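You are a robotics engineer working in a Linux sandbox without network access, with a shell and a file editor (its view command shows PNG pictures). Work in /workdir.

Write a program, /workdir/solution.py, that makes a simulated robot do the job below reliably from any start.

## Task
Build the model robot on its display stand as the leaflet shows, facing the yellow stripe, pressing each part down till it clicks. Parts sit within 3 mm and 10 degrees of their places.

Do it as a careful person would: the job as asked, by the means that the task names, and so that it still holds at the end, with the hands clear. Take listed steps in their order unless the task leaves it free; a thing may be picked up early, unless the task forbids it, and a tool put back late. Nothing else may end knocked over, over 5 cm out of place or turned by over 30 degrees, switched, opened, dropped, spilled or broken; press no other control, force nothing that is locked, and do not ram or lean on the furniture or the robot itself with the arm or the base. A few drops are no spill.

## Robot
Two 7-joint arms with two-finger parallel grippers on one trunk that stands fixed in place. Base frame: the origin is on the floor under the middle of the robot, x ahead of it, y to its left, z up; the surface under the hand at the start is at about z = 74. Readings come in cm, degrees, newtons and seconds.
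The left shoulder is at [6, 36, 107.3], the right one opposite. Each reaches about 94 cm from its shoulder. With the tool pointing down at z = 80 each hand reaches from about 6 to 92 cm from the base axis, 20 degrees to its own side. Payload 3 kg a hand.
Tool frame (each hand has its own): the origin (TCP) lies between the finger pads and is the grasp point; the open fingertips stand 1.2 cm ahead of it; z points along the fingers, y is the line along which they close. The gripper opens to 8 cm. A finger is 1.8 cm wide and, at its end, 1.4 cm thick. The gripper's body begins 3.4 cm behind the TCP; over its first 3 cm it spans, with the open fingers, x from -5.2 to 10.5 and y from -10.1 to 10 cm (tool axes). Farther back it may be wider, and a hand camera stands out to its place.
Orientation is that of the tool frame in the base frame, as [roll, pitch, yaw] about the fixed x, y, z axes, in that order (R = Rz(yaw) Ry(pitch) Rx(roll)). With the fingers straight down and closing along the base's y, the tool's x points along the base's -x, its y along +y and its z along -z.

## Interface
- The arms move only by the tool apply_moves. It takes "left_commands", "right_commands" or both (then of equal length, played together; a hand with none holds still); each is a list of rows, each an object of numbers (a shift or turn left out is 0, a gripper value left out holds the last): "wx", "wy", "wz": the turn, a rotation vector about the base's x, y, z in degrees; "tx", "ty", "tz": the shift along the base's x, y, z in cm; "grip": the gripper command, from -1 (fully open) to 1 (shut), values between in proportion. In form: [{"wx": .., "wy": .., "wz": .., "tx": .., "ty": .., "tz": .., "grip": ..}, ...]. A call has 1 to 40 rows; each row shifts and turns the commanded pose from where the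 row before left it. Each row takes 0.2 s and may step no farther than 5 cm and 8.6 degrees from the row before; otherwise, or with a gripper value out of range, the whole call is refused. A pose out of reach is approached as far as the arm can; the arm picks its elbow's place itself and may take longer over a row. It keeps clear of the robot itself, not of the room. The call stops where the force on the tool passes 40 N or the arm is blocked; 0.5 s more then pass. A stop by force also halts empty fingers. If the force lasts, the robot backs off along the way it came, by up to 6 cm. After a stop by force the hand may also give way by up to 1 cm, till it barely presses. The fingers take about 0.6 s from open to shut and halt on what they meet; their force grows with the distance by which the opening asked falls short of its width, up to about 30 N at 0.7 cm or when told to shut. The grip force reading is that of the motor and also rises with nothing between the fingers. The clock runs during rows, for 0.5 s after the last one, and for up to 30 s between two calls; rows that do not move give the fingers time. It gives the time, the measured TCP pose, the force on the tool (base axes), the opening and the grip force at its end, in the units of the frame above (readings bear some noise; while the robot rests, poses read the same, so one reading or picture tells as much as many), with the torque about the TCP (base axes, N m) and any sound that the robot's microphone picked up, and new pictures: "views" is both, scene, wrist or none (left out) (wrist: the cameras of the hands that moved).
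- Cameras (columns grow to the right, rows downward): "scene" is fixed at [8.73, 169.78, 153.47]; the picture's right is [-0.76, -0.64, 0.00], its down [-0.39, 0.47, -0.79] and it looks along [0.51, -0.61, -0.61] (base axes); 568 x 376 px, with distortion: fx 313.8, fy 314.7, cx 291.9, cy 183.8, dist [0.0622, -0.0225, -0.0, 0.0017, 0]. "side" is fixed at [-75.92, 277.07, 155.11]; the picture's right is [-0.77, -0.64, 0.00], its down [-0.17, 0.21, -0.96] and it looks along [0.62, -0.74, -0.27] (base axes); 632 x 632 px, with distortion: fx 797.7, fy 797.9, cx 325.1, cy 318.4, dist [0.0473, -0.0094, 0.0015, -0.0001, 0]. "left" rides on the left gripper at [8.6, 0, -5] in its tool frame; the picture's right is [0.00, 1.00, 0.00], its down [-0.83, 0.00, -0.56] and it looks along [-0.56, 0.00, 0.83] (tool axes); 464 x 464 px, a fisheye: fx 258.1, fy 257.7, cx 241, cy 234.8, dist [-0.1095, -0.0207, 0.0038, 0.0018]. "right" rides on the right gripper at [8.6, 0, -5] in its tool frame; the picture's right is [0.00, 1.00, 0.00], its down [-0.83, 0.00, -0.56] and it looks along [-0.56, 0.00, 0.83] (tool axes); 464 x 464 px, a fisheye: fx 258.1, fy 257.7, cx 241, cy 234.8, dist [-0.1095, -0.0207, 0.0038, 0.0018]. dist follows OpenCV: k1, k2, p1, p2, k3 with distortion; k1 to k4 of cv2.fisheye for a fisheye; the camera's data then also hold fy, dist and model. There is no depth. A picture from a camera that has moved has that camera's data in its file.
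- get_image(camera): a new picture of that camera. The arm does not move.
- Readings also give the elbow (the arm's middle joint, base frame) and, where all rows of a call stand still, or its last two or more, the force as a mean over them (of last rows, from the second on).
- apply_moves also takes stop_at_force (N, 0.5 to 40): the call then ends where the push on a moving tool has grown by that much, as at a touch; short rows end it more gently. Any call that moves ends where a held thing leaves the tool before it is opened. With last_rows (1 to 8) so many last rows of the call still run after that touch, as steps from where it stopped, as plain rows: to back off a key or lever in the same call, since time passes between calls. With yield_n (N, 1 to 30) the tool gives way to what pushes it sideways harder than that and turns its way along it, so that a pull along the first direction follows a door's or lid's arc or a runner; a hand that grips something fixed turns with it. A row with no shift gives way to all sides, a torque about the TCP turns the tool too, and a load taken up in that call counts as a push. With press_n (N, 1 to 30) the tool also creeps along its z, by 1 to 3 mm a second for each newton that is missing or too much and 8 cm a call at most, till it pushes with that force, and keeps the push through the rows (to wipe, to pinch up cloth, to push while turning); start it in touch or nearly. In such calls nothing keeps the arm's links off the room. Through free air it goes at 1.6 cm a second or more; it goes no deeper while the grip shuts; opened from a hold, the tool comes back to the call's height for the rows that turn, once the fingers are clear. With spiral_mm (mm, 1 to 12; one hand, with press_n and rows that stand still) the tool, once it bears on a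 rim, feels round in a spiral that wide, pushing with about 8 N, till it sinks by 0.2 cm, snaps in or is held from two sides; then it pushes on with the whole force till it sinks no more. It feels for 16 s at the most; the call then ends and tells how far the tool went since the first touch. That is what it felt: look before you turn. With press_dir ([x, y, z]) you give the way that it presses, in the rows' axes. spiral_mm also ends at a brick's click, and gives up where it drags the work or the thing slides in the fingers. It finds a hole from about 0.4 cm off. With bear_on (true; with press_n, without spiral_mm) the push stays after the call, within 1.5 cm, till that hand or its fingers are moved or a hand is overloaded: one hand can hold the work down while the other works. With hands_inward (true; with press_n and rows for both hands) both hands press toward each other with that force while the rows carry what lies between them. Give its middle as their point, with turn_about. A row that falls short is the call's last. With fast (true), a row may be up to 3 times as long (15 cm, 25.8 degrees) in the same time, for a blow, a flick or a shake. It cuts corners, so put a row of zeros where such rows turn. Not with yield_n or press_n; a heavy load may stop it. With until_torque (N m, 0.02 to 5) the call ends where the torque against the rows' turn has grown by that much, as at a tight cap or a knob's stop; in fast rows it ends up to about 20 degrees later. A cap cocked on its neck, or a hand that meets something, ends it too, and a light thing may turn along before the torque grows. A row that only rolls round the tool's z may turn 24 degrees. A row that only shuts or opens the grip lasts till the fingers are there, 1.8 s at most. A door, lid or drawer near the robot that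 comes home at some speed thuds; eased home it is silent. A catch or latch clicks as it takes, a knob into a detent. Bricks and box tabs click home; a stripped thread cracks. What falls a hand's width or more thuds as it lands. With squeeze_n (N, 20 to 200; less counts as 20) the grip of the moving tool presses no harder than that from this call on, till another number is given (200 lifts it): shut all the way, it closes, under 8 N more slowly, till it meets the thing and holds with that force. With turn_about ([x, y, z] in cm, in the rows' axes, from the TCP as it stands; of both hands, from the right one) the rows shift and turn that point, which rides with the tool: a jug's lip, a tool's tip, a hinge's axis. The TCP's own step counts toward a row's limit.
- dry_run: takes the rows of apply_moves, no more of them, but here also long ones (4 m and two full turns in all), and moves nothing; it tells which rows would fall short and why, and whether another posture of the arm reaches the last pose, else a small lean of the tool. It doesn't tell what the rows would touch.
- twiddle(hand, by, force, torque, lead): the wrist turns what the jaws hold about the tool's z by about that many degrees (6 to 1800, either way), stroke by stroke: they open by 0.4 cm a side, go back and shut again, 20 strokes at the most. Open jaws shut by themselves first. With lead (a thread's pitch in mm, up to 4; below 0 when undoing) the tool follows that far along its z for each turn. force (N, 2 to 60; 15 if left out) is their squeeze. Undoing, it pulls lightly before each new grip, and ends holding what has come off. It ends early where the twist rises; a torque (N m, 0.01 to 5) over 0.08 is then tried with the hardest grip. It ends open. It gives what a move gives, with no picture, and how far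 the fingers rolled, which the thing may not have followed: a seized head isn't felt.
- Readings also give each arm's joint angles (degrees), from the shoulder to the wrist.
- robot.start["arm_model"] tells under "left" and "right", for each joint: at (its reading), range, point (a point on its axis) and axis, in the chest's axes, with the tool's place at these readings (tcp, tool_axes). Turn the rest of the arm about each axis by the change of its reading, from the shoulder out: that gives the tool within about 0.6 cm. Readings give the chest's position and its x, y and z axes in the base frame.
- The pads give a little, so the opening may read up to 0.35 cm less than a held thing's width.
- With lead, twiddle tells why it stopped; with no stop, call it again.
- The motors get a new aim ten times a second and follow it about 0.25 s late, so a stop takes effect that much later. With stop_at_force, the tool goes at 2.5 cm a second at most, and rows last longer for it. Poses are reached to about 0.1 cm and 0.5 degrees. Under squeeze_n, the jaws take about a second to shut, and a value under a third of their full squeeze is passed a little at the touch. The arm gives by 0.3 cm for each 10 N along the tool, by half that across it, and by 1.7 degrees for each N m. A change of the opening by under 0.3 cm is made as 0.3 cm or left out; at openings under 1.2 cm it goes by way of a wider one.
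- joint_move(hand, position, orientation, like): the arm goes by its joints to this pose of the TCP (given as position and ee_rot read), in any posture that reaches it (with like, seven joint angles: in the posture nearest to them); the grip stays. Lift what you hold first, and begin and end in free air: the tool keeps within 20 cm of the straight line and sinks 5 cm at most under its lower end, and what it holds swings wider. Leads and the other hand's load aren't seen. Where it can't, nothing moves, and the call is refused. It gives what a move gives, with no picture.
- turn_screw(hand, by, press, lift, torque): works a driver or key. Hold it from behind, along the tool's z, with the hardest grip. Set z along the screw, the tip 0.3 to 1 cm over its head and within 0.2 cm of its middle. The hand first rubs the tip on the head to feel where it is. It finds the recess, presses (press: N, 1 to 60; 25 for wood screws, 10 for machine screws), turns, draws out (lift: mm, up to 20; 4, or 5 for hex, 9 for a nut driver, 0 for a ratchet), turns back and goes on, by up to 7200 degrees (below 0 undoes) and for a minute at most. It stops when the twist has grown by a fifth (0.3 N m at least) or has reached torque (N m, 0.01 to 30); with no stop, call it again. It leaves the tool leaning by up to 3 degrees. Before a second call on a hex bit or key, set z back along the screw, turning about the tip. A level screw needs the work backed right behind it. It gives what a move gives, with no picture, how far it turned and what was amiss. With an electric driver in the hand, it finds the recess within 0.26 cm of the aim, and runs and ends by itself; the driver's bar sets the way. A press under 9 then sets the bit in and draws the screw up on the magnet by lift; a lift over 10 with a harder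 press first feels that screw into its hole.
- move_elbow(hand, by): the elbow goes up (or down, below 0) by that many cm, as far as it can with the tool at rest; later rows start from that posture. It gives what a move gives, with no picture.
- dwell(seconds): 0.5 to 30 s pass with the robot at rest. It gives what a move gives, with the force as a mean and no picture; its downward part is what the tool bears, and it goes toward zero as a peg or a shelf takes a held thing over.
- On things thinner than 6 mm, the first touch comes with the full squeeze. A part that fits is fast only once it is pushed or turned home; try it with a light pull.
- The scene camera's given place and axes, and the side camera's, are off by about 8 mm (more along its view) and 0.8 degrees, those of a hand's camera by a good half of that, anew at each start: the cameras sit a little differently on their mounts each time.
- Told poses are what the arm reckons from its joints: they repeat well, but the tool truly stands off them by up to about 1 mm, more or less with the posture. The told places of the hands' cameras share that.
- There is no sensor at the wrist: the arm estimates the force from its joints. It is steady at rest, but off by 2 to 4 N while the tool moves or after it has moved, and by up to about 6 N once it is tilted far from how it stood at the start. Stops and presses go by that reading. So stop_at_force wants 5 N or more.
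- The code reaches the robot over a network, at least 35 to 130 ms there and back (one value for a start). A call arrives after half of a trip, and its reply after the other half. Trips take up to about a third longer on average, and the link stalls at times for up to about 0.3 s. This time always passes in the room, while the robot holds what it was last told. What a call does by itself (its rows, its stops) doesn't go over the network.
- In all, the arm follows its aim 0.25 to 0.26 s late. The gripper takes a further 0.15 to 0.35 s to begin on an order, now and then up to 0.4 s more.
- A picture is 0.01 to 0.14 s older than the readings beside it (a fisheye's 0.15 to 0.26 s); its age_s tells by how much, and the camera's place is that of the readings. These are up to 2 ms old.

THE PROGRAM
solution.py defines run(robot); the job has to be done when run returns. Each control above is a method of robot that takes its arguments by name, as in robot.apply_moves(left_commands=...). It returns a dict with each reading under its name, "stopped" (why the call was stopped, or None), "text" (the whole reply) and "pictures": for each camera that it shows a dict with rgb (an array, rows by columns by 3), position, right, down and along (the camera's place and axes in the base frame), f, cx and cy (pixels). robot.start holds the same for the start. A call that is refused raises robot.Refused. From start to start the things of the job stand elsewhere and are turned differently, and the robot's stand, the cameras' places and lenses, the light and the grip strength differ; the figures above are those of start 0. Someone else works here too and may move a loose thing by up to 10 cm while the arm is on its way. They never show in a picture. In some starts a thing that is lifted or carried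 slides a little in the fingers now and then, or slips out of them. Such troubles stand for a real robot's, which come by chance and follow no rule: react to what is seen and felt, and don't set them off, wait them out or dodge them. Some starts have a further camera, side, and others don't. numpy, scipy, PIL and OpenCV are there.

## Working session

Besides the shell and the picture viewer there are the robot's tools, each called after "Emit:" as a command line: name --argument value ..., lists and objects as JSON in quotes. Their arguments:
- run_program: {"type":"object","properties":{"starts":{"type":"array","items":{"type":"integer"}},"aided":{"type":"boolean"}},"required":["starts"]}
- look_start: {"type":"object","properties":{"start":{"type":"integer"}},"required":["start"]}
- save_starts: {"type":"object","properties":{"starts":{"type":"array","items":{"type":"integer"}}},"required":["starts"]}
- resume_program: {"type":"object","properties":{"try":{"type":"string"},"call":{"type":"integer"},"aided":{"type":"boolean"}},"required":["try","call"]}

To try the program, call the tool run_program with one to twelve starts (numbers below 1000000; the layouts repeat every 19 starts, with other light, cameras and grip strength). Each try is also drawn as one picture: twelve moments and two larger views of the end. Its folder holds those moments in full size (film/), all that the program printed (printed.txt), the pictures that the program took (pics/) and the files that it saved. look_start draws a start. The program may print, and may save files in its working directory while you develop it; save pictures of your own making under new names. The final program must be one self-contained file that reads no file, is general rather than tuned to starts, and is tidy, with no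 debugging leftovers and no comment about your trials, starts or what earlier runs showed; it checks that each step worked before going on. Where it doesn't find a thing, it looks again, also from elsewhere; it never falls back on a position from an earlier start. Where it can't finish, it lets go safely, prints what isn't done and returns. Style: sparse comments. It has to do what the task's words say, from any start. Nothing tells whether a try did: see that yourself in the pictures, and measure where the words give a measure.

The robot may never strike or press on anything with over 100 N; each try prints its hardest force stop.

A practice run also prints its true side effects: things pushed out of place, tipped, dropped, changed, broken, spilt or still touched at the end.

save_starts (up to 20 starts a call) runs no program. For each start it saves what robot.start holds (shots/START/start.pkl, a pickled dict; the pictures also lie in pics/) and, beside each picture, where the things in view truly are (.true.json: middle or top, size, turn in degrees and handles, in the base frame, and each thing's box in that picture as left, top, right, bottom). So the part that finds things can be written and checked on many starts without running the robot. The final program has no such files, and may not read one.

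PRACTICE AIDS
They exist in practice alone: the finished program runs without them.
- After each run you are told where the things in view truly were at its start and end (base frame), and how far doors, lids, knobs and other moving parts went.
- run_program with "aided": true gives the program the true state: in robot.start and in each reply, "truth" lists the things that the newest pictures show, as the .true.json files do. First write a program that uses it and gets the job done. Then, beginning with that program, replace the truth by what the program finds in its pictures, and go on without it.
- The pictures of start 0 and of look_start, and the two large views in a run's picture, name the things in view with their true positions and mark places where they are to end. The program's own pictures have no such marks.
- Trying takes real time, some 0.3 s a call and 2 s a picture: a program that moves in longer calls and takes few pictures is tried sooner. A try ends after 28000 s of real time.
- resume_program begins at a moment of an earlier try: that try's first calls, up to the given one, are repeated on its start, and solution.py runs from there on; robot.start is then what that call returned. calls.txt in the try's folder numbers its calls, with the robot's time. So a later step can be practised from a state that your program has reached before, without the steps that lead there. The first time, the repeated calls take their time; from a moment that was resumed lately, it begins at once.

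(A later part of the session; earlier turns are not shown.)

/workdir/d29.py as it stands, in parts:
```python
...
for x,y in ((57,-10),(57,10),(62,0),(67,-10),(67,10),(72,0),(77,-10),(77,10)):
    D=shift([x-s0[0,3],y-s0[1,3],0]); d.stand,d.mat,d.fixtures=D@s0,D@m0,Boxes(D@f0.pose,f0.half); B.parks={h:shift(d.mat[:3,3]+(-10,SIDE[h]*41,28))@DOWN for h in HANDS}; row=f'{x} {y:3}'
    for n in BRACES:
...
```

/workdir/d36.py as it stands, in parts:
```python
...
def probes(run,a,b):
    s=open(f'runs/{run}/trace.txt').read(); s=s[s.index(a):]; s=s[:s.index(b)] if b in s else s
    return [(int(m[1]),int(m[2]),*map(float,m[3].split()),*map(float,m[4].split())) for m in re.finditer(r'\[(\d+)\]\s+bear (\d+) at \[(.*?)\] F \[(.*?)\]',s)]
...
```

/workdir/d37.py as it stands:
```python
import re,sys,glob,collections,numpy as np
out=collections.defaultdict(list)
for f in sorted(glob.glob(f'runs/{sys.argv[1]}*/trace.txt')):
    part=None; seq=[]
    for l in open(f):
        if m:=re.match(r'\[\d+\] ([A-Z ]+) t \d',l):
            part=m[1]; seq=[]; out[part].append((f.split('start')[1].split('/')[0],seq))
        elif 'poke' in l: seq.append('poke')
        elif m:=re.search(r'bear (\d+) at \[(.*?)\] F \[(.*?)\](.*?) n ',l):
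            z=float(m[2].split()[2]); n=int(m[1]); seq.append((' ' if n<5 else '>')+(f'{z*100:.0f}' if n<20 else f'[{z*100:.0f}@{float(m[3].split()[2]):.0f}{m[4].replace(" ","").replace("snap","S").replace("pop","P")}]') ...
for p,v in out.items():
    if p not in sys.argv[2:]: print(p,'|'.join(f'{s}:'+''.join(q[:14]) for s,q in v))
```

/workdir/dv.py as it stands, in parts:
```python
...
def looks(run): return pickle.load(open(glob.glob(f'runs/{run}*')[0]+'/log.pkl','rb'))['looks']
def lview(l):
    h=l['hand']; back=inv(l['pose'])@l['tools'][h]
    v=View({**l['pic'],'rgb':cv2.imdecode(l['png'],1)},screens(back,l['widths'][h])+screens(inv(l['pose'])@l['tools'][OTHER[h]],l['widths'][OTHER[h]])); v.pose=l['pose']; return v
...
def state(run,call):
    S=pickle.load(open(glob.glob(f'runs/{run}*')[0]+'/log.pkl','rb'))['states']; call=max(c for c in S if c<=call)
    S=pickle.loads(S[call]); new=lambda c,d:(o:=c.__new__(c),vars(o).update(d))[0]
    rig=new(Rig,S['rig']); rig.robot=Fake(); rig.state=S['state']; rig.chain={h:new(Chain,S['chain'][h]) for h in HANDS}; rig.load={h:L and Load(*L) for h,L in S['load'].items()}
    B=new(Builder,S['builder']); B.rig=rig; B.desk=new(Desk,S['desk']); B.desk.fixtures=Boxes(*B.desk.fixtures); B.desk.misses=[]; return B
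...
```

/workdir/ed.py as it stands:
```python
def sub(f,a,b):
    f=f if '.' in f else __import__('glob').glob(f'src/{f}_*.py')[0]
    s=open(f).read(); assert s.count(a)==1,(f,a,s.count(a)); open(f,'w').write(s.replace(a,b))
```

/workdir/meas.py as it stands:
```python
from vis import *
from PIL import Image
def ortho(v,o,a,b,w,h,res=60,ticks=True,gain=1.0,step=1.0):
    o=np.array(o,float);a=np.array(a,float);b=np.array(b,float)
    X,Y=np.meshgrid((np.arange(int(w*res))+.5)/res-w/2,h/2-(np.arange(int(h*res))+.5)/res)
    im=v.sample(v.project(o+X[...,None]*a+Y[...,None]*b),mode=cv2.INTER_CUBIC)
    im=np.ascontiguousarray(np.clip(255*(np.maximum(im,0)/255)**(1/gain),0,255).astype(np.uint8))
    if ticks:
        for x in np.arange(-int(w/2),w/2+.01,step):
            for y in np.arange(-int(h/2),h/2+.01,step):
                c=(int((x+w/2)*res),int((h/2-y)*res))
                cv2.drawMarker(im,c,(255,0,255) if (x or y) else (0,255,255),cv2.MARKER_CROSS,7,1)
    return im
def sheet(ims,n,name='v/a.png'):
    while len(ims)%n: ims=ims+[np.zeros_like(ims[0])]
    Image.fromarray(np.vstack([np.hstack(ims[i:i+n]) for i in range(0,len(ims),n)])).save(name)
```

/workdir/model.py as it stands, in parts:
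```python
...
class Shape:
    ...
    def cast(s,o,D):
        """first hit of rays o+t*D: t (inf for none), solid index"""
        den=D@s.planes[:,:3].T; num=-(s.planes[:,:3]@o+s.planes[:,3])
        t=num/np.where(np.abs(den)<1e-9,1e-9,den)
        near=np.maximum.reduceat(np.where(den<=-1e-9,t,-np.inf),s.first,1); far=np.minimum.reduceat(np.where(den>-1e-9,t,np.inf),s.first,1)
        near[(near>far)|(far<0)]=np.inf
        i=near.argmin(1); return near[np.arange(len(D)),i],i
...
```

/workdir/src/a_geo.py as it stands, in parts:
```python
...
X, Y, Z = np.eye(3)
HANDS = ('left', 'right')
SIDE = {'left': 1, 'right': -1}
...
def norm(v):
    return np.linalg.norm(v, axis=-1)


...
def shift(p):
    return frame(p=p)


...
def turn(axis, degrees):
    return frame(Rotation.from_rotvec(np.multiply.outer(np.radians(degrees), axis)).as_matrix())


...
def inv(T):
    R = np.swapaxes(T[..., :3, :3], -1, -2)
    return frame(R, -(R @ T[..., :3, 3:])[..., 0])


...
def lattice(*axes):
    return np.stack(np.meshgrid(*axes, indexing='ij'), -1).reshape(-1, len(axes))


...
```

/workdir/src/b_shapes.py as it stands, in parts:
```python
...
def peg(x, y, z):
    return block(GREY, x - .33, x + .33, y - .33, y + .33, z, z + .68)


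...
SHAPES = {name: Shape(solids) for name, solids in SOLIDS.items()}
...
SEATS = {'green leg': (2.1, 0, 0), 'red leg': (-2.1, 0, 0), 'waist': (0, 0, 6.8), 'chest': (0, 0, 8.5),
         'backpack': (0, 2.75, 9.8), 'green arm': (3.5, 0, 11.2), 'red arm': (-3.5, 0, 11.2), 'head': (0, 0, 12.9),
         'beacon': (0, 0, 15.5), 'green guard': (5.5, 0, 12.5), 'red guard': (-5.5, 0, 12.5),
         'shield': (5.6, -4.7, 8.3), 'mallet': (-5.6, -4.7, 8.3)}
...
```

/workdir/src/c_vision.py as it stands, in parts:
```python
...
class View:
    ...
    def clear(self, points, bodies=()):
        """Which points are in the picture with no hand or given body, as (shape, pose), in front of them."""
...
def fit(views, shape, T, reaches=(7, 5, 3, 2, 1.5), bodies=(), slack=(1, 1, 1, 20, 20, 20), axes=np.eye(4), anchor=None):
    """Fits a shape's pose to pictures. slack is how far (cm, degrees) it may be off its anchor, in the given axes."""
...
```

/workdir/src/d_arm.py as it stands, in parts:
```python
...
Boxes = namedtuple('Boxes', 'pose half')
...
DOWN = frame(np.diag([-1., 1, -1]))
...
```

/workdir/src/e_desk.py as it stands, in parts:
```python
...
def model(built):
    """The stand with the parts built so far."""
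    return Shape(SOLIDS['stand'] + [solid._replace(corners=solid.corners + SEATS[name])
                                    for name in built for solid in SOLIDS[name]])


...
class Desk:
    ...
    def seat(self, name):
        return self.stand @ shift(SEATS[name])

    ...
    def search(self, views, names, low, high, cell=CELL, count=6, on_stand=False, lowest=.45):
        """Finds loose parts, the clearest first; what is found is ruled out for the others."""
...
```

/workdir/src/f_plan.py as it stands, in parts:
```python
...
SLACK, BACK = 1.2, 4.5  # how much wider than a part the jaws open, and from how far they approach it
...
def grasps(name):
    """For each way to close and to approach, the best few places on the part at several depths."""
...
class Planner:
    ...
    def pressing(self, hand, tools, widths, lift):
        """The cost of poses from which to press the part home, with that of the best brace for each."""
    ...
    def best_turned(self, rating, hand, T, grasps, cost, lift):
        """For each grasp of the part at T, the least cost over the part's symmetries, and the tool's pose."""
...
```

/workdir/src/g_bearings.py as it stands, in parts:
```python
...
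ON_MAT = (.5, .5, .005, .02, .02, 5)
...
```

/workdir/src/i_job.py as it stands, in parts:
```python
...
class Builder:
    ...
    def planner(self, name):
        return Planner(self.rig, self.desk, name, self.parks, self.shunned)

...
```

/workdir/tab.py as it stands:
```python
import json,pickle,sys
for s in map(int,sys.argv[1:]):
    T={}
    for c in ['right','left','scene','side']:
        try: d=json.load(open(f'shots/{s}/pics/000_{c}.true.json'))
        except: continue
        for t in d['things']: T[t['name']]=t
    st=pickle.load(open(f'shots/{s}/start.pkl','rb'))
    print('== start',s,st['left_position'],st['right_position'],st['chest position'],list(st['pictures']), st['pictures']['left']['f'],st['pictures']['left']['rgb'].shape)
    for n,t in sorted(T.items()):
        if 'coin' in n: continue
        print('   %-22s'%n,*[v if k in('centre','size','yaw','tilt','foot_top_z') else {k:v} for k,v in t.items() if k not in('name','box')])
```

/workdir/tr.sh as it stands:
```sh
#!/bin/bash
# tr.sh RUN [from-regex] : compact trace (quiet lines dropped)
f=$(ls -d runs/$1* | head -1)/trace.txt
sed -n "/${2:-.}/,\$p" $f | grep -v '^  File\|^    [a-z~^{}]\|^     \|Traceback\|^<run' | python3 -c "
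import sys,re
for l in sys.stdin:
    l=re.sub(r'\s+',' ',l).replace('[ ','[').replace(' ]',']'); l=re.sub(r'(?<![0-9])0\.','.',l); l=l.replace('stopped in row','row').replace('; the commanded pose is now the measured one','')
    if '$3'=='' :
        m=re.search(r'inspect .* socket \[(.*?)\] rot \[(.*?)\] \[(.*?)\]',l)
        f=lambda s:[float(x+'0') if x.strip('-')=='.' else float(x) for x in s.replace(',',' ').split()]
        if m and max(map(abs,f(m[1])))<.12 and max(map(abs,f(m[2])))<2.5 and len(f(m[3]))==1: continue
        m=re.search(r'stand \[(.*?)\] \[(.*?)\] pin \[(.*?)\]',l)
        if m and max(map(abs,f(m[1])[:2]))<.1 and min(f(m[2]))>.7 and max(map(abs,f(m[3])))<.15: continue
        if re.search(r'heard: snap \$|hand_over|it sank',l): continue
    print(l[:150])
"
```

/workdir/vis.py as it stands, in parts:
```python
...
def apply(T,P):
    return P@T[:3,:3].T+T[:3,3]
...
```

```bash
cd /workdir && ./tr.sh 020_start51 HEAD v | sed -n '1,/BEACON/p' | cut -c1-130 | awk 'NR<45 || /TROUBLE|inspect|stand|plan|snap/' | head -90
```

```text
[571] HEAD t 943 cpu 140 
[578] search [85, 86] head missing [] best .92 off {'head': .1} 2s 
[585] seized right close y [.03 -.05 2.06] [-.3 . -1.] w 2.84 2.81 like [.96] 
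[587] inspect right [88] socket [.01 -.04 -.01] rot [. .1 -.1] [1.03] 
[587] plan right lay 10.2 tilt 15 1s 
[587] lay 
[590] inspect right [89] socket [.01 .03 -.01] rot [-.2 -.4 .1] [1.27] 
[600] search [90, 91] head missing [] best .92 off {'head': .1} 2s 
[607] seized right close x [. -. 2.] [-. -. -1.] w 3.18 2.99 like [.91] 
[609] inspect right [93] socket [.05 .01 -.01] rot [.1 .9 .1] [.96] 
[609] plan right seat .4 tilt 1 0s 
[613] inspect right [94] socket [-.01 . -.03] rot [-. -.3 .1] [1.11] 
[613] stand [.04 -.08 -.12] [.68] pin [-.01 -.05 -.02] 
[616] inspect right [95] socket [.02 .02 .01] rot [-.2 .2 -.] [.98] 
[616] stand [-. -.01 .02] [.71] pin [-.02 -.04 -.01] 
[625] bear 4 at [.02 .02 .71] F [. -1. 6.] n 5 
[634] bear 4 at [.09 .02 .72] F [1. 2. 6.] n 5 
[643] bear 4 at [.01 .17 .71] F [-2. -2. 5.] n 5 
[652] bear 4 at [-.06 .11 .74] F [1. -1. 6.] n 5 
[660] bear 4 at [-.11 .05 .76] F [. -1. 5.] n 4 
[667] bear 4 at [-.06 -.1 .78] F [. -1. 5.] n 3 
[672] bear 4 at [-.01 -.06 .79] F [1. -1. 5.] n 3 
[681] bear 4 at [.17 .14 .78] F [-2. . 7.] n 5 
[690] bear 4 at [-.02 .23 .76] F [1. . 6.] n 5 
[698] bear 4 at [-.15 .1 .77] F [. . 5.] n 4 
[706] bear 4 at [-.19 -.05 .79] F [. -1. 6.] n 4 
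[713] bear 4 at [. -.12 .77] F [-1. -. 7.] n 4 
[721] bear 4 at [.2 -.08 .8] F [. 1. 6.] n 4 
[730] bear 4 at [.19 .05 .79] F [-. . 5.] n 5 
[738] bear 4 at [.12 .26 .76] F [-. -. 6.] n 4 
[746] bear 4 at [-.06 .2 .73] F [. -2. 5.] n 4 
[754] bear 4 at [-.25 .03 .77] F [-1. -2. 6.] n 4 
[762] bear 4 at [-.11 -.15 .78] F [-1. . 6.] n 4 
[771] bear 4 at [.14 -.15 .78] F [-1. -. 6.] n 5 
[772] TROUBLE the head does not find its peg [.71] 
[773] plan right seat 4.4 tilt 0 0s 
[776] inspect right [96] socket [.02 -. .] rot [.1 .4 .1] [1.08] 
[776] stand [-.02 .02 .06] [.69] pin [-.03 -.04 .01] 
[778] inspect right [97] socket [-. .03 -.01] rot [-.2 -.4 .1] [1.02] 
[778] stand [.01 -.01 -.03] [.73] pin [-.02 -.03 -.] 
[787] bear 4 at [.03 .06 .7] F [-. . 6.] n 5 
[797] bear 4 at [.1 .04 .7] F [1. . 6.] n 6 
[806] bear 4 at [-.01 .1 .69] F [-1. -2. 5.] n 5 
[809] bear 9 at [-.02 .12 .69] F [-3. -3. 11.] n 3 
[954] TROUBLE the head does not find its peg [.73] 
[955] plan right seat 8.4 tilt 0 0s 
[958] inspect right [98] socket [.01 -.05 -.02] rot [.1 .2 -.] [1.07] 
[958] stand [-.03 .04 -.02] [.67] pin [-.03 -.04 .] 
[960] inspect right [99] socket [.01 -. .02] rot [-.3 -.5 .1] [1.03] 
[960] stand [-. -. .06] [.72] pin [-.04 -.06 .02] 
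[996] heard: snap 
[996] bear 32 at [.01 .15 .11] F [-2. 1. 16.] snap n 6 
```

```bash
cd /workdir && sed -i 's/q\[:14\]/q[:40]/' d37.py && python3 d37.py 020 
```

```text
GREEN LEG 48: 15>[1@23S]|49: 17>[8@16S]|50: 7>[-4@22S]|51: 14>[2@18S]|52: 17>[6@23S]|53: 15>[2@18S]|54: 14>[2@20S]|55: 11>[-0@18S]|56: 14>[3@22S]|57: 10>[-2@22S]|59: 65>18>[4@16S]|60: 16>[3@15S]
RED LEG 48: 18>[4@20S]|49: 17>[5@23S]|50: 11>[1@22S]|51: 18>[8@19S]|52: 15>[1@19S]|53: 20>[6@19S]|54: 19>[6@18S]|55: 14>[4@16S]|56: 14>[3@23S]|57: 18>[5@27S]|59: 20>[6@24S]|60: 14>[0@22S]
WAIST 48: 16>[3@20S]|49: 16>[8@18S]|50: 15>[2@17S]|51: 19>[6@15S]|52: 18>[3@13S]|53: 16>[4@18S]|54: 16>[2@17S]|55: 17>[4@21S]|56: 17>[1@16S]|57: 63>15>[3@19S]|59: 14>[1@15S]|60: 15>[6@19S]
CHEST 48: 16>[3@21S]|49: 17>[5@19S]|50: 17>[7@22S]|51: 15>[3@19S]|52: 19>[7@22S]|53: 16>[5@22S]|54: 22>[8@20S]|55: 15>[4@22S]|56: 18>[6@18S]|57: 13>[1@18S]|59: 15>[1@21S]|60: 15>[3@21S]
BACKPACK 48: 67>53>[8@18S]|49: 64>52>[4@17S]|50: 96 95 70 83 95 95 93 72 83 93 93 94 93 92 85 91 92 94 93 70>48>[8@14S]|51: 72 71 60>51>[11@15S]|52: 55>49>[6@17S]|53: 64>42>[5@12S]|54: 60>53>[11@17S]|55: 71 61>50>[9@15S]|56: 69>50>[5@14S]|57: 52>43>[12@16S]|59:|60: 55>46>[5@17S]
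GREEN ARM 48: 9>[-4@16S]|49: 21>[7@21S]|50: 66>66 65>65 64>64 64>65 8>[-8@18S]|51: 14>[1@16S]|52: 15>[4@18S]|53: 14>[0@13S]|54: 68>5>[-7@18S]|55: 17>[6@17S]|56: 9>[-6@19S]|57: 3>[-8@21S]|60: 7>[-7@19S]
RED ARM 48: 14>[2@22S]|49: 70>70 11>[1@20S]|50: 75 16>[2@19S,P]|51: 13>[-5@20S,P]poke 1499>[1488@16S]|52: 71 11>[0@18S]|53: 21>[8@20S]|54: 60>10>[1@17S]|55: 10>[-0@18S]|56: 15>[3@21S]|57: 15>[4@16S]|60: 73 17>[7@20S]
HEAD 48: 80 80 82 80 79 71 70 78 79 78 77 59>53>[16@17S]|49: 70 70 57>46>[9@13S]|50: 78 79 80 81 78 65>58>[13@16S]|51: 71 72 71 74 76 78 79 78 76 77 79 77 80 79 76 73 77 78 78 70 70 69>69 77 78 78 79 77 70 78 78 77 78 76 69>69 75 77 78 78|52: 75 77 80 77 75 73 61>51>[21@16S]|53: 79 78 79 76 73 68>68 71 78 78 78 79 78 80 79 76 79 78 76 69>68 75 75 79 79 72 57>48>[10@15S]|54: 66>54>[10@16S]|55: 69>68 73 59>57>[13@15S]|56: 69>68 74 76 76 69>69 54>45>[8@15S]|57: 72 81 74 62>57>[13@17S]|60: 62>52>[20@16S]
BEACON 48: 16>[2@14S]|49: 16>[0@14S]|50: 25>[11@15S]|51: 10>[-4@14S]|52: 8>[-5@15S]|53: 18>[5@16S]|54: 12>[-3@20S]|55: 12>[2@15S]|56: 12>[-2@12S]|57: 99 105 99 95 94 98 100 101 98 92 48>40>[14@24S]|60: 22>[9@10S]
GREEN GUARD 48: 21>[7@14S]|49: 23>[10@17S]|50: 19>[7@16S,P]|51: 24>[9@15S]|52: 81 79 82 80 23>[25@17S]|53: 28>[16@17S]|54: 22>[9@24S]|55: 23>[6@18S,P]poke 1875>[1861@19S]|56: 17>[4@15S,P]|57: 22>[13@19S]|60: 23>[11@12S]
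RED GUARD 48: 20>[9@20S]|49: 25>[9@18S]|50: 21>[11@15S]|51: 23>[13@19S]|52: 20>[11@18S]|53: 83 80 80 82 81 81 80 80 81 83 84 82 25>[31@18S]|54: 22>[7@19S,P]|55: 80 80 79 80 80 81 82 76 80 79 79 79 72 21>[8@19S]|56: 22>[11@13S]|57: 19>[8@20S,P]|60: 22>[10@21S]
SHIELD 48: 71 69>69 69>68 65>65 12>[8@16S]|49:|50:|51:|52: 11>[10@17S]|53: 66>65 72 70>69 67>67 12>[25@17S,P]poke 1892>[1878@16S]|54:|55: 64>64 70>70 69>68 63>63 16>[20@18S]|56: 57>57>[63@33]poke 1873>[1865@33]pokepoke 1871>[1866@33]pokepokepoke|57: 73 73 76 71 15>[12@16S]|60:
MALLET 48: 13>[15@20S]|52: 11>[13@17S]|53: 69>69 13>[13@18S]|55: 12>[15@17S]|56: 60>60 8>[8@17S]|57: 14>[14@18S]
```

```bash
cd /workdir && for p in "51 HEAD BEACON" "53 HEAD BEACON" "50 BACKPACK GREEN.ARM"; do set -- $p; echo == $p; ./tr.sh 020_start$1 $2 v | sed -n "1,/$3/p" | cut -c1-130 | grep -v inspect | tail -9; done; for s in 48 49 50 52 54 55 56 57 60; do ./tr.sh 020_start$s HEAD v | sed -n "1,/BEACON/p" | grep -E 'seized|bear' | tail -3| tr '\n' ' '; echo; done
```

```text
== 51 HEAD BEACON
[960] stand [-. -. .06] [.72] pin [-.04 -.06 .02] 
[969] bear 4 at [-.03 .06 .71] F [-. -1. 5.] n 5 
[979] bear 4 at [.09 .03 .71] F [1. . 6.] n 6 
[988] bear 4 at [.04 .11 .61] F [1. 1. 6.] n 7 
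[990] bear 9 at [.04 .13 .57] F [. . 9.] n 2 
[996] heard: snap 
[996] bear 32 at [.01 .15 .11] F [-2. 1. 16.] snap n 6 
[996] rungs -.06|0,1,10 ; -.09|-0,0,12 ; -.15|-1,-0,14 ; -.18|-2,-1,16 ; -.18|-3,0,18 ; -.46|-2,1,16 
[999] BEACON t 1406 cpu 154 
== 53 HEAD BEACON
[705] bear 4 at [.02 .09 .79] F [-1. -2. 5.] n 5 
[715] bear 4 at [-.06 .2 .79] F [-2. -2. 7.] n 6 
[726] bear 4 at [-.1 .02 .72] F [-1. -3. 6.] n 7 
[738] bear 4 at [-.08 -. .57] F [-1. -. 6.] n 8 
[741] bear 9 at [-.06 -.01 .48] F [-2. -3. 10.] n 3 
[746] heard: snap 
[746] bear 32 at [-.07 -.02 .1] F [-2. -4. 15.] snap n 5 
[746] rungs -.04|-1,-2,11 ; -.08|-4,-4,13 ; -.09|-2,-4,14 ; -.14|-3,-3,16 ; -.38|-2,-4,15 
[749] BEACON t 1085 cpu 99 
== 50 BACKPACK GREEN.ARM
[461] plan right seat 4.9 tilt 4 0s 
[464] stand [.01 -.13 -.03] [.99] pin [.05 -.07 -.09] 
[467] stand [.01 -. -.05] [.98] pin [.07 -.1 -.11] 
[475] bear 4 at [-.01 .05 .7] F [-1. . 6.] n 5 
[479] bear 9 at [.01 .04 .48] F [-3. -. 10.] n 4 
[485] heard: snap 
[485] bear 32 at [.02 .04 .08] F [-3. -1. 14.] snap n 6 
[485] rungs .00|-3,-1,11 ; -.05|-4,-1,13 ; -.09|-2,-1,13 ; -.12|-3,-1,14 ; -.14|-3,-2,16 ; -.40|-3,-1,14 
[488] GREEN ARM t 671 cpu 59 
[633] bear 4 at [.02 -.12 .59] F [. . 5.] n 6  [636] bear 9 at [.06 -.07 .53] F [-. 1. 9.] n 3  [643] bear 32 at [.03 -.04 .16] F [-3. 2. 17.] snap n 7  
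[584] bear 4 at [.06 .1 .57] F [. 1. 5.] n 6  [588] bear 9 at [.01 .12 .46] F [-2. . 10.] n 4  [592] bear 32 at [.01 .12 .09] F [-3. -. 13.] snap n 4  
[753] bear 4 at [-.07 -.06 .65] F [-. 1. 5.] n 5  [756] bear 9 at [-.12 -.04 .58] F [-2. . 9.] n 3  [763] bear 32 at [-.07 -.06 .13] F [-2. -1. 16.] snap n 7  
[604] bear 4 at [-.04 -.1 .61] F [-1. 2. 6.] n 5  [607] bear 9 at [-.02 -.07 .51] F [-2. 2. 10.] n 3  [613] bear 32 at [-.02 -.03 .21] F [-4. -. 16.] snap n 6  
[545] bear 4 at [.02 .05 .66] F [2. -1. 5.] n 4  [549] bear 9 at [-. .11 .54] F [-1. -3. 10.] n 4  [556] bear 32 at [.02 .06 .1] F [-2. -3. 16.] snap n 7  
[577] bear 4 at [.05 .19 .59] F [1. 1. 5.] n 5  [580] bear 9 at [.04 .17 .57] F [-1. 2. 9.] n 3  [586] bear 32 at [.03 .17 .13] F [-3. 4. 15.] snap n 6  
[558] bear 4 at [-.06 -.05 .54] F [. . 5.] n 6  [562] bear 9 at [-.03 -.03 .45] F [-2. . 10.] n 4  [568] bear 32 at [-.02 -.02 .08] F [-. 2. 15.] snap n 6  
[544] bear 4 at [-.05 .13 .62] F [-. . 6.] n 5  [547] bear 9 at [-.04 .17 .57] F [-2. 1. 9.] n 3  [554] bear 32 at [.02 .15 .13] F [. 3. 17.] snap n 7  
[679] bear 4 at [.02 .05 .62] F [-. 1. 5.] n 5  [682] bear 9 at [-.03 .07 .52] F [. 1. 9.] n 3  [688] bear 32 at [-.01 .14 .2] F [-3. -1. 16.] snap n 6  
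```

```bash
cd /workdir && cat > d42.py <<'E'
import re,sys,glob,collections,numpy as np,cv2,pickle
out=collections.defaultdict(list)
for f in sorted(sum((glob.glob(f'runs/{p}*/trace.txt') for p in sys.argv[1:]),[])):
    seq=[]; poke=False
    for l in open(f):
        if m:=re.match(r'\[\d+\] ([A-Z ]+) t \d',l): part=m[1].split()[-1]; seq=[]; poke=False
        elif 'poke' in l: poke=True
        elif (m:=re.search(r'bear (\d+) at \[(.*?)\] F \[(.*?)\](.*?) n ',l)) and not poke:
            p=np.array(m[2].split(),float); F=np.array(m[3].split(),float); n=int(m[1])
            if n<5: seq.append(np.r_[p,F])
            elif n>20 and 'snap' in m[4] and seq: out[part].append((f[14:16],np.array(seq),p))
pickle.dump(dict(out),open('/tmp/probes.pkl','wb'))
parts=['HEAD','BACKPACK','GUARD','SHIELD','ARM','BEACON']
im=np.full((800,1200,3),255,np.uint8)
for k,part in enumerate(parts):
    o=np.array([200+400*(k%3),200+400*(k//3)]); cv2.putText(im,part,tuple(o-190+[0,10]),0,.5,0)
    for r in(.05,.1,.2): cv2.rectangle(im,tuple((o-r*600).astype(int)),tuple((o+r*600).astype(int)),(210,210,210))
    for s,seq,p in out[part]:
        c=(p[:2]+seq[-1,:2])/2; top=np.percentile(seq[:-1,2],85) if len(seq)>4 else None
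        for q in seq[:-1]:
            cv2.putText(im,f'{(top-q[2])*100:.0f}' if top else 'x',tuple((o+(q[:2]-c)*600).astype(int)+[-4,4]),0,.4,(0,0,255) if top and top-q[2]>.04 else (90,90,90))
    print(part,'centres',np.array([p[:2] for _,_,p in out[part]]).mean(0).round(2),np.array([p[:2] for _,_,p in out[part]]).std(0).round(2))
for part in ('LEG','WAIST','CHEST','MALLET'): print(part,'centres',np.array([p[:2] for _,_,p in out[part]]).mean(0).round(2),np.array([p[:2] for _,_,p in out[part]]).std(0).round(2))
cv2.imwrite('v/a.png',im)
E
python3 d42.py 019 020
```

```text
HEAD centres [-0.    0.04] [0.03 0.09]
BACKPACK centres [0.01 0.09] [0.03 0.08]
GUARD centres [0.02 0.05] [0.11 0.03]
SHIELD centres [-0.01  0.12] [0.05 0.02]
ARM centres [0.02 0.04] [0.09 0.03]
BEACON centres [-0.02  0.02] [0.06 0.04]
LEG centres [-0.    0.04] [0.04 0.02]
WAIST centres [0.01 0.02] [0.02 0.04]
CHEST centres [0.04 0.04] [0.05 0.03]
MALLET centres [0.05 0.11] [0.09 0.05]
```

View /workdir/v/a.png

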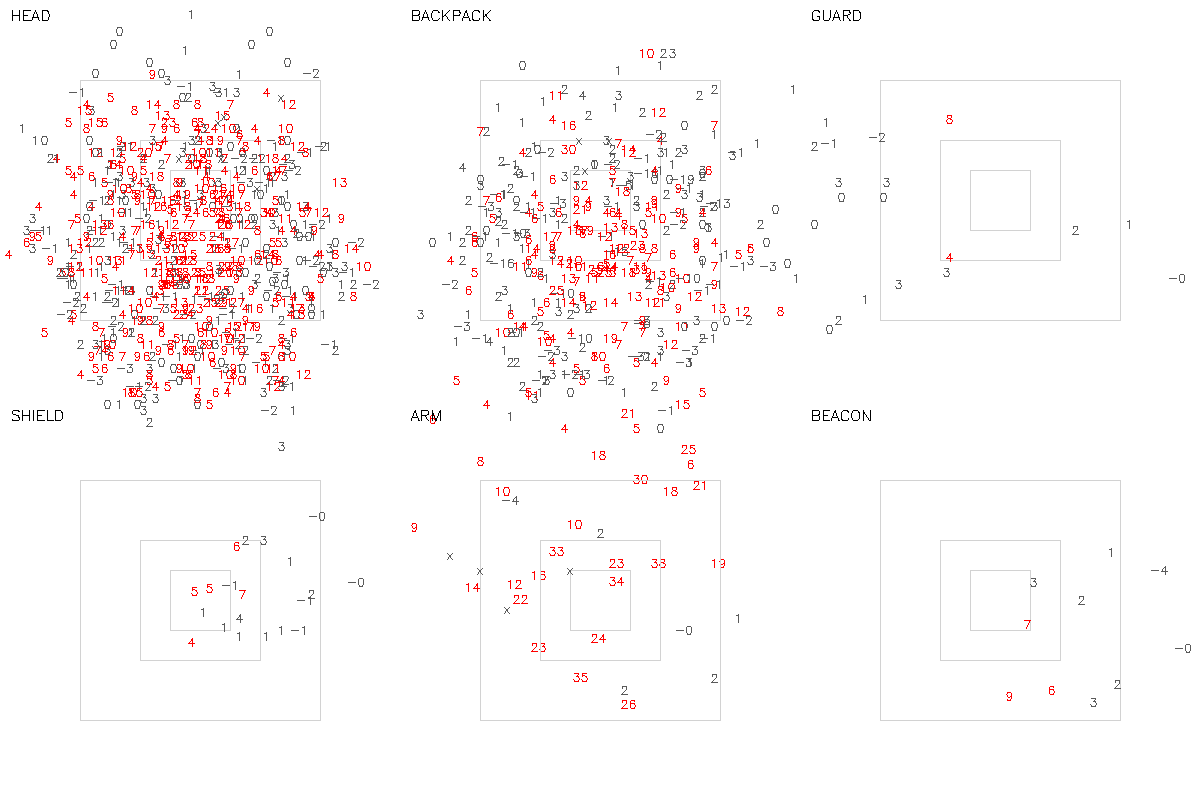

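```bash
cd /workdir && cat > d43.py <<'E'
import re,sys,glob,collections,numpy as np
np.set_printoptions(precision=2,suppress=True,linewidth=200)
out=collections.defaultdict(list)
for f in sorted(sum((glob.glob(f'runs/{p}*/trace.txt') for p in sys.argv[1:]),[])):
    for l in open(f):
        if m:=re.match(r'\[\d+\] ([A-Z ]+) t \d',l): part=m[1]; poke=False; last=None
        elif m:=re.search(r'plan (\w+) seat',l): hand=m[1][0]
        elif 'poke' in l: poke=True
        elif (m:=re.search(r'bear (\d+) at \[(.*?)\] F \[(.*?)\](.*?) n ',l)) and not poke:
            p=np.array(m[2].split(),float); n=int(m[1])
            if n<20: last=p
            elif 'snap' in m[4] and last is not None: out[part].append((hand,last,p))
for p,v in out.items():
    A=np.array([x[1] for x in v]); B=np.array([x[2] for x in v])
    print(f'{p:12}',len(v),''.join(x[0] for x in v),'entered',A.mean(0),A.std(0),'home',B.mean(0),B.std(0))
E
python3 d43.py 019 020; python3 d42.py 020 >/dev/null; python3 tab.py 0
```

```text
GREEN LEG    22 rrllrllrlrlrrlrllllrll entered [0.   0.04 0.14] [0.02 0.02 0.03] home [0.02 0.04 0.02] [0.04 0.02 0.03]
RED LEG      22 rlrrrlrrrrrrrrrrrlrrrr entered [-0.01  0.05  0.16] [0.03 0.03 0.03] home [-0.02  0.05  0.04] [0.03 0.02 0.03]
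WAIST        22 lllrrlllrllrllrllllllr entered [0.01 0.03 0.16] [0.04 0.03 0.02] home [0.01 0.03 0.03] [0.02 0.04 0.02]
CHEST        21 lrlllllllllllllrlllll entered [0.02 0.03 0.17] [0.04 0.03 0.03] home [0.04 0.04 0.04] [0.05 0.03 0.03]
BACKPACK     14 rllrrrrrrrrrrr entered [0.   0.06 0.44] [0.02 0.07 0.11] home [0.01 0.09 0.03] [0.03 0.08 0.12]
GREEN ARM    15 rrrrrrrrrrrrrrr entered [-0.03  0.03  0.12] [0.03 0.04 0.06] home [-0.05  0.04 -0.01] [0.03 0.03 0.06]
RED ARM      15 llllllrrlllllll entered [0.08 0.02 0.14] [0.05 0.03 0.03] home [0.08 0.03 0.03] [0.08 0.02 0.04]
HEAD         13 lrlrrrrrrlllr entered [-0.01  0.03  0.49] [0.05 0.09 0.09] home [-0.    0.04  0.11] [0.03 0.09 0.06]
BEACON       12 rllrrrlrrrrr entered [-0.01  0.    0.17] [0.06 0.05 0.09] home [-0.02  0.02  0.01] [0.06 0.04 0.07]
GREEN GUARD  12 rrrrrlrrrrrr entered [-0.05  0.02  0.22] [0.05 0.03 0.03] home [-0.05  0.04  0.1 ] [0.06 0.03 0.05]
RED GUARD    12 llllllrlllll entered [0.07 0.04 0.22] [0.08 0.04 0.02] home [0.1  0.05 0.12] [0.09 0.03 0.06]
SHIELD       6 llllll entered [-0.08  0.    0.14] [0.02 0.02 0.03] home [-0.01  0.12  0.16] [0.05 0.02 0.06]
MALLET       7 llrllrr entered [0.05 0.01 0.12] [0.04 0.05 0.02] home [0.05 0.11 0.13] [0.09 0.05 0.02]
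== start 0 [61.79, 31.37, 102.45] [62.8, -29.53, 108.33] [-0.0, -0.0, 107.3] ['scene', 'right', 'left', 'side'] 258.1 (464, 464, 3)
   green shoulder guard   [71.9, -14.4, 75.6] [2.8, 3.0, 1.6] -109.0 0 [74.8, 76.4]
   green trimmed arm      [74.8, -33.4, 75.9] [4.0, 6.8, 6.6] -7.0 60 [72.5, 79.3]
   green trimmed leg      [62.1, -36.5, 76.3] [3.2, 4.8, 7.5] -95.0 92 [74.6, 78.0]
   red shoulder guard     [50.6, 34.2, 75.4] [2.8, 3.0, 1.6] -64.0 17 [74.0, 76.7]
   red trimmed arm        [51.7, 1.8, 76.7] [4.0, 6.8, 6.6] 107.0 91 [74.6, 78.8]
   red trimmed leg        [65.3, 12.2, 76.4] [3.2, 4.8, 7.5] 19.0 90 [74.8, 78.0]
   robot backpack         [71.8, 40.7, 75.8] [3.8, 2.0, 4.6] -78.0 90 [74.8, 76.8]
   robot chest            [66.9, 31.1, 77.3] [8.6, 5.3, 5.1] 91.0 0 [74.8, 79.9]
   robot head             [50.4, -24.4, 76.1] [3.0, 2.8, 3.2] -23.0 19 [74.0, 78.3]
   robot mallet           [57.4, -37.7, 75.6] [1.6, 3.0, 5.6] 41.0 89 [74.7, 76.4]
   robot shield           [64.0, -30.0, 75.9] [4.0, 2.3, 6.0] 102.0 90 [74.8, 77.0]
   robot waist            [63.6, 20.7, 76.0] [6.4, 3.4, 2.4] -170.0 0 [74.8, 77.2]
   yellow beacon          [74.9, -25.0, 75.5] [1.6, 1.6, 2.0] -22.0 90 [74.5, 76.6]
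```

View /workdir/v/a.png

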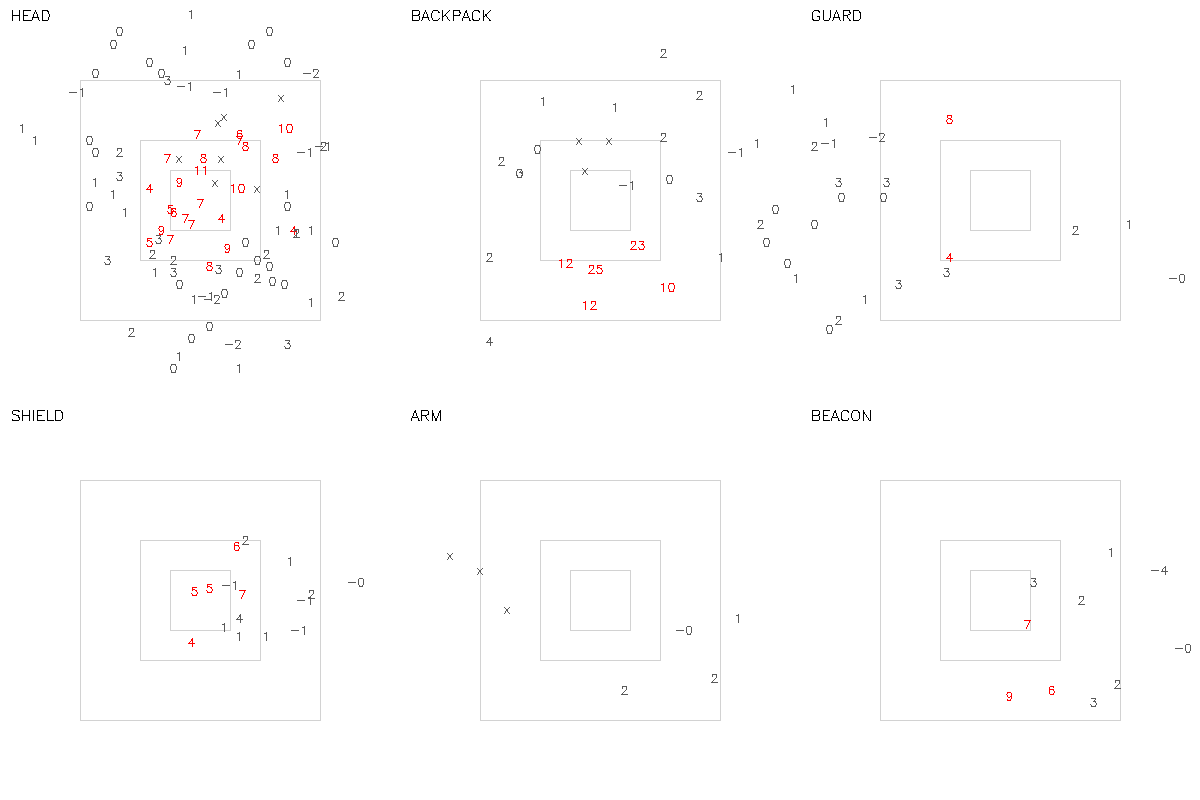

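```bash
cd /workdir && cp -r src src_bak2 && cat ed.py && python3 - <<'E'
from ed import sub
sub('b',"peg(2, 0, 1.3)","peg(1.87, 0, 1.3)")
sub('b',"peg(2.1, -4.7, -2.9)","peg(2.07, -4.7, -2.9)")
sub('b',"peg(3.5, 0, 2.7)","peg(3.43, 0, 2.7)")
sub('b',"peg(-3.5, 0, 2.7)","peg(-3.43, 0, 2.7)")
sub('b',"peg(0, 2.75, 1.3)","peg(0, 2.8, 1.3)")
sub('b',"""'backpack': (0, 2.75, 9.8), 'green arm': (3.5, 0, 11.2), 'red arm': (-3.5, 0, 11.2), 'head': (0, 0, 12.9),
         'beacon': (0, 0, 15.5), 'green guard': (5.5, 0, 12.5), 'red guard': (-5.5, 0, 12.5),
         'shield': (5.6, -4.7, 8.3), 'mallet': (-5.6, -4.7, 8.3)}""","""'backpack': (0, 2.8, 9.8), 'green arm': (3.43, 0, 11.2), 'red arm': (-3.43, 0, 11.2), 'head': (0, 0, 12.9),
         'beacon': (0, 0, 15.5), 'green guard': (5.3, 0, 12.5), 'red guard': (-5.3, 0, 12.5),
         'shield': (5.5, -4.7, 8.3), 'mallet': (-5.5, -4.7, 8.3)}""")
sub('b',"""BRACES = {'green arm': [(-3.5, 0, 11.88, -1), (-1.8, 0, 12.87, -1)], 'red arm': [(5.5, 0, 13.18, -1)],
          'green guard': [(6.6, 0, 6.65, 1), (-5.5, 0, 13.18, -1)], 'red guard': [(-6.6, 0, 6.65, 1), (5.5, 0, 14.12, -1)],
          'shield': [(6.45, -4.9, 6.75, 1), (6.45, -4.5, 6.75, 1), (6.73, -3.6, 6.63, 1)],
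          'mallet': [(-6.45, -5.1, 6.75, 1), (-6, -5.58, 6.75, 1), (-6.45, -4.5, 6.75, 1)]}""","""BRACES = {'green arm': [(-3.4, 0, 11.88, -1), (-1.8, 0, 12.87, -1)], 'red arm': [(5.3, 0, 13.18, -1)],
          'green guard': [(6.53, 0, 6.65, 1), (-5.3, 0, 13.18, -1)], 'red guard': [(-6.53, 0, 6.65, 1), (5.3, 0, 14.12, -1)],
          'shield': [(6.38, -4.9, 6.75, 1), (6.38, -4.5, 6.75, 1), (6.66, -3.6, 6.63, 1)],
          'mallet': [(-6.38, -5.1, 6.75, 1), (-5.93, -5.58, 6.75, 1), (-6.38, -4.5, 6.75, 1)]}""")
E
cat sv.py; python3 - <<'E'
from dv import *
for r in ('018_start26','017_start26','020_start59'):
    L=looks(r); print(r,[(i,l['held'][0]) for i,l in enumerate(L) if l.get('held') and norm(l['held'][1][:2,3]-l['stand'][:2,3])<9])
E
```

```text
def sub(f,a,b):
    f=f if '.' in f else __import__('glob').glob(f'src/{f}_*.py')[0]
    s=open(f).read(); assert s.count(a)==1,(f,a,s.count(a)); open(f,'w').write(s.replace(a,b))
# sv.py RUN size px n n n  : overlay pictures (size 0 = whole picture)
from dv import *
L=looks(sys.argv[1]); size=float(sys.argv[2]); px=int(sys.argv[3]); ims=[]
for a in sys.argv[4:]:
    n=int(a.rstrip('r').split(':')[0]); l=L[n]; v=lview(l); items=scene(l)
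    if size==0: ims.append(cv2.resize(v.rgb.astype(np.uint8),(px,px),interpolation=cv2.INTER_CUBIC)); continue
    c=None
    if ':' in a:
        k=a.rstrip('r').split(':')[1].replace('_',' ')
        c=l['tools'][l['hand']][:3,3] if k=='tcp' else apply(l['stand'],np.array([0,0,float(k[1:])])) if k[0]=='z' else apply(l['parts'][k],SHAPES[k].middle)
    c=apply(items[0][1],items[0][0].middle) if c is None else c
    items=[(s,T) for s,T in items if norm(apply(T,s.middle)-c)<size+s.radius]
    ims.append(draw(v,items,size,px,centre=c,lines=not a.endswith('r')))
sheet(ims,max(1,min(len(ims),1400//px)))
018_start26 [(4, 'beacon'), (5, 'beacon'), (11, 'green guard'), (12, 'green guard'), (18, 'red guard'), (19, 'red guard'), (35, 'shield'), (36, 'shield'), (53, 'mallet'), (54, 'mallet')]
017_start26 []
020_start59 [(24, 'green leg'), (25, 'green leg'), (35, 'red leg'), (36, 'red leg'), (41, 'waist'), (42, 'waist'), (47, 'chest'), (48, 'chest')]
```

```bash
cd /workdir && export OMP_NUM_THREADS=1 && cat > d44.py <<'E'
from dv import *
L=looks('018_start26'); V=[]
for i,l in enumerate(L):
    if l['built'] and 'red guard' in l['built']:
        c=apply(l['stand'],np.array([0,0,12.])); v=lview(l)
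        if norm(v.eye-c)<26 and v.clear(c[None])[0]: V.append((i,l,v))
for i,l,v in V:
    bodies=[(SHAPES[x[0]],l['tools'][h]@x[1]) for h,x in l['load'].items() if x]
    S=fit([v],model(l['built']),l['stand'],(5,3,2,1.5),bodies,ON_MAT); row=f"{i} {l['hand']} {apply(inv(S),v.eye).round()}"
    for n in ('head','green arm','red arm','green guard','red guard'):
        rest=model(tuple(b for b in l['built'] if b!=n)); T0=S@shift(SEATS[n])
        T=fit([v],SHAPES[n],T0,(3,2,1.5),bodies+[(rest,S)],(.3,.3,.01,.1,.1,.5)); row+=f'  {n} {(inv(S)@T)[:2,3]}'
    print(row)
E
python3 d44.py; python3 sv.py 018_start26 7 460 11 18 35
```

```text
32 left [-21.   2.  16.]  head [ 0.01 -0.02]  green arm [3.37 0.01]  red arm [-3.42  0.02]  green guard [5.3  0.01]  red guard [-5.14 -0.03]
34 right [16. -2. 14.]  head [ 0.07 -0.02]  green arm [ 3.42 -0.02]  red arm [-3.41  0.02]  green guard [5.07 0.09]  red guard [-5.3   0.05]
35 left [-2. -7. 23.]  head [0.02 0.02]  green arm [ 3.41 -0.01]  red arm [-3.42  0.02]  green guard [5.38 0.08]  red guard [-5.34  0.05]
36 left [-3. -7. 18.]  head [0.04 0.11]  green arm [ 3.4  -0.01]  red arm [-3.43  0.01]  green guard [5.4 0.1]  red guard [-5.3 -0. ]
37 left [-7. -4. 29.]  head [ 0.02 -0.  ]  green arm [3.44 0.02]  red arm [-3.46  0.  ]  green guard [5.43 0.04]  red guard [-5.32  0.02]
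52 left [-13.   2.  15.]  head [-0.16  0.02]  green arm [3.43 0.  ]  red arm [-3.43  0.  ]  green guard [5.31 0.04]  red guard [-5.28 -0.02]
53 right [-5.  2. 25.]  head [-0.01 -0.02]  green arm [3.42 0.01]  red arm [-3.45  0.04]  green guard [ 5.4  -0.01]  red guard [-5.31 -0.  ]
54 right [-5.  1. 22.]  head [0.01 0.01]  green arm [3.42 0.  ]  red arm [-3.43  0.02]  green guard [ 5.51 -0.02]  red guard [-5.32 -0.  ]
```

View /workdir/v/a.png

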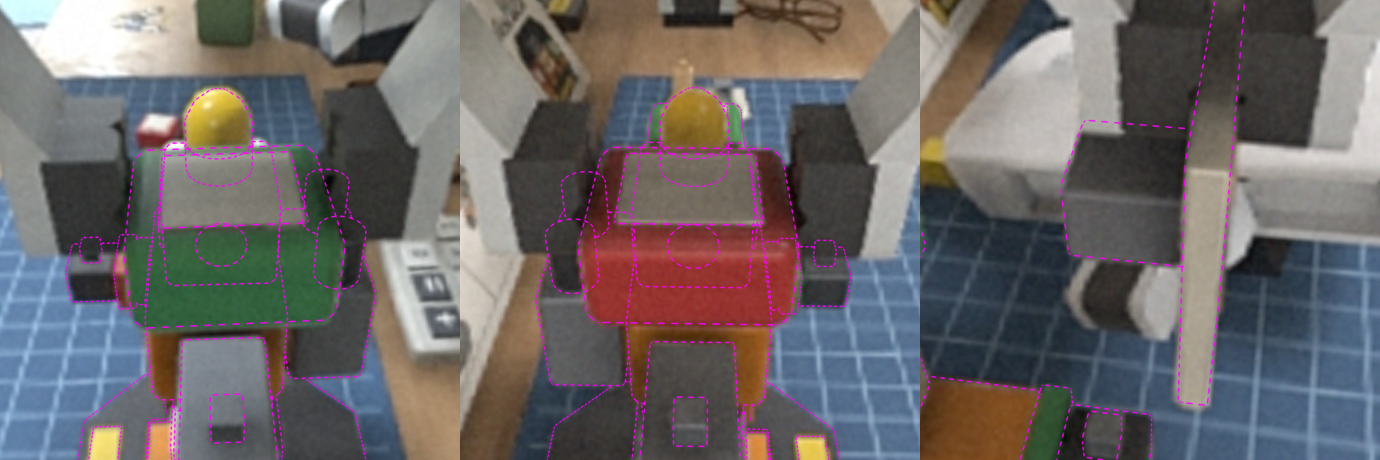

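```bash
cd /workdir && export OMP_NUM_THREADS=1 && cat > d45.py <<'E'
from dv import *
B=state('020_start59',100); d=B.desk; B.shunned=[]; names=list(SEATS); d.parts={}; s0,m0,f0=d.stand,d.mat,d.fixtures
def pokes(spot):
    yaw,pitch,roll=lattice(np.arange(0,360,15),(-15,0,10,25,40),(-30,-15,0,15,30)).T
    tools=turn(Z,yaw)@turn(Y,pitch)@turn(X,roll)@DOWN
    edge=-np.sign(tools[:,2,:3].round(2))*(.9,1.4,1.2)
    return shift(spot)@tools@shift(-edge),np.c_[yaw,pitch,roll]
n=sys.argv[1]
for x,y in ((57,-10),(57,10),(62,0),(67,-10),(67,10),(72,-10),(72,0),(77,-10),(77,-5),(77,10)):
    D=shift([x-s0[0,3],y-s0[1,3],0]); d.stand,d.mat,d.fixtures=D@s0,D@m0,Boxes(D@f0.pose,f0.half); B.parks={h:shift(d.mat[:3,3]+(-10,SIDE[h]*41,28))@DOWN for h in HANDS}; row=f'{x} {y:3}'
    d.built=tuple(names[:names.index(n)]); P=B.planner(n); s=P.seats
    row+=f"  braced {s['left'].min():4.1f} {s['right'].min():4.1f} free"
    for h in HANDS:
        c,t=P.best_turned(P.strain,h,d.seat(n),P.grasps,P.grasps.cost+P.grasps.seat_cost,4.5); row+=f' {c.min():4.1f}({np.isfinite(c).sum()})'
    d.built+=(n,); P=B.planner(n); high=np.r_[SEATS[n][:2],30]
    T,A=pokes(high-(model(d.built).cast(high,-Z[None])[0]-.6)*Z); row+=' poke'
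    for h in HANDS:
        c=P.pressing(h,d.stand@T,np.full(len(T),-SLACK),4.5); row+=f' {c.min():4.1f}({np.isfinite(c).sum()}){A[c.argmin()]}'
    print(row)
E
python3 d45.py shield; python3 d45.py mallet
```

```text
57 -10  braced  5.9  inf free  2.9(21)  2.9(44) poke  2.4(49)[270  25  15]  inf(0)[  0 -15 -30]
57  10  braced  5.9  inf free  2.9(25)  2.9(40) poke  2.4(45)[270  25  15]  inf(0)[  0 -15 -30]
62   0  braced  5.9  inf free  2.9(24)  2.9(44) poke  2.4(46)[270  25  15]  inf(0)[  0 -15 -30]
67 -10  braced  6.1  inf free  2.9(15)  2.9(52) poke  2.4(44)[270  25  15]  inf(0)[  0 -15 -30]
67  10  braced  6.5  inf free  2.9(25)  2.9(44) poke  2.4(43)[270  25  15]  inf(0)[  0 -15 -30]
72 -10  braced  7.2  inf free  2.9(14)  2.9(52) poke  2.4(36)[270  25  15]  inf(0)[  0 -15 -30]
72   0  braced  6.5  inf free  2.9(19)  2.9(44) poke  2.4(35)[270  25  15]  inf(0)[  0 -15 -30]
77 -10  braced  inf  inf free  4.8(6)  2.9(52) poke  2.5(31)[270  25  15]  inf(0)[  0 -15 -30]
77  -5  braced  8.5  inf free  2.9(10)  2.9(52) poke  2.5(32)[270  25  15]  inf(0)[  0 -15 -30]
77  10  braced  6.5  inf free  2.9(22)  2.9(44) poke  2.5(31)[270  25  15]  inf(0)[  0 -15 -30]
57 -10  braced  inf  3.8 free  2.0(272)  2.0(263) poke  1.4(85)[120  25   0]  1.3(364)[30 10  0]
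57  10  braced  9.7  3.8 free  2.0(272)  2.0(263) poke  1.3(173)[120  10   0]  1.2(295)[45 10  0]
62   0  braced 10.1  3.8 free  2.0(272)  2.0(263) poke  1.4(142)[ 90  10 -15]  1.2(338)[45 10  0]
67 -10  braced  inf  4.0 free  2.0(272)  2.0(263) poke  1.5(90)[120  25   0]  1.3(365)[30 10  0]
67  10  braced  9.7  3.9 free  2.0(272)  2.0(263) poke  1.3(206)[90 10  0]  1.2(239)[45 10  0]
72 -10  braced  inf  4.0 free  2.0(272)  2.0(263) poke  1.5(72)[150  25   0]  1.2(336)[30 10  0]
72   0  braced 10.1  3.9 free  2.0(272)  2.0(263) poke  1.4(148)[ 90  10 -15]  1.2(274)[30 10  0]
77 -10  braced  inf  4.0 free  2.0(272)  2.0(263) poke  1.7(49)[165  25   0]  1.2(289)[30 10  0]
77  -5  braced  inf  3.9 free  2.0(272)  2.0(263) poke  1.5(87)[150  25   0]  1.2(259)[30 10  0]
77  10  braced  3.5  4.6 free  2.0(272)  2.8(226) poke  1.3(213)[60 10  0]  1.6(124)[300  25   0]
```

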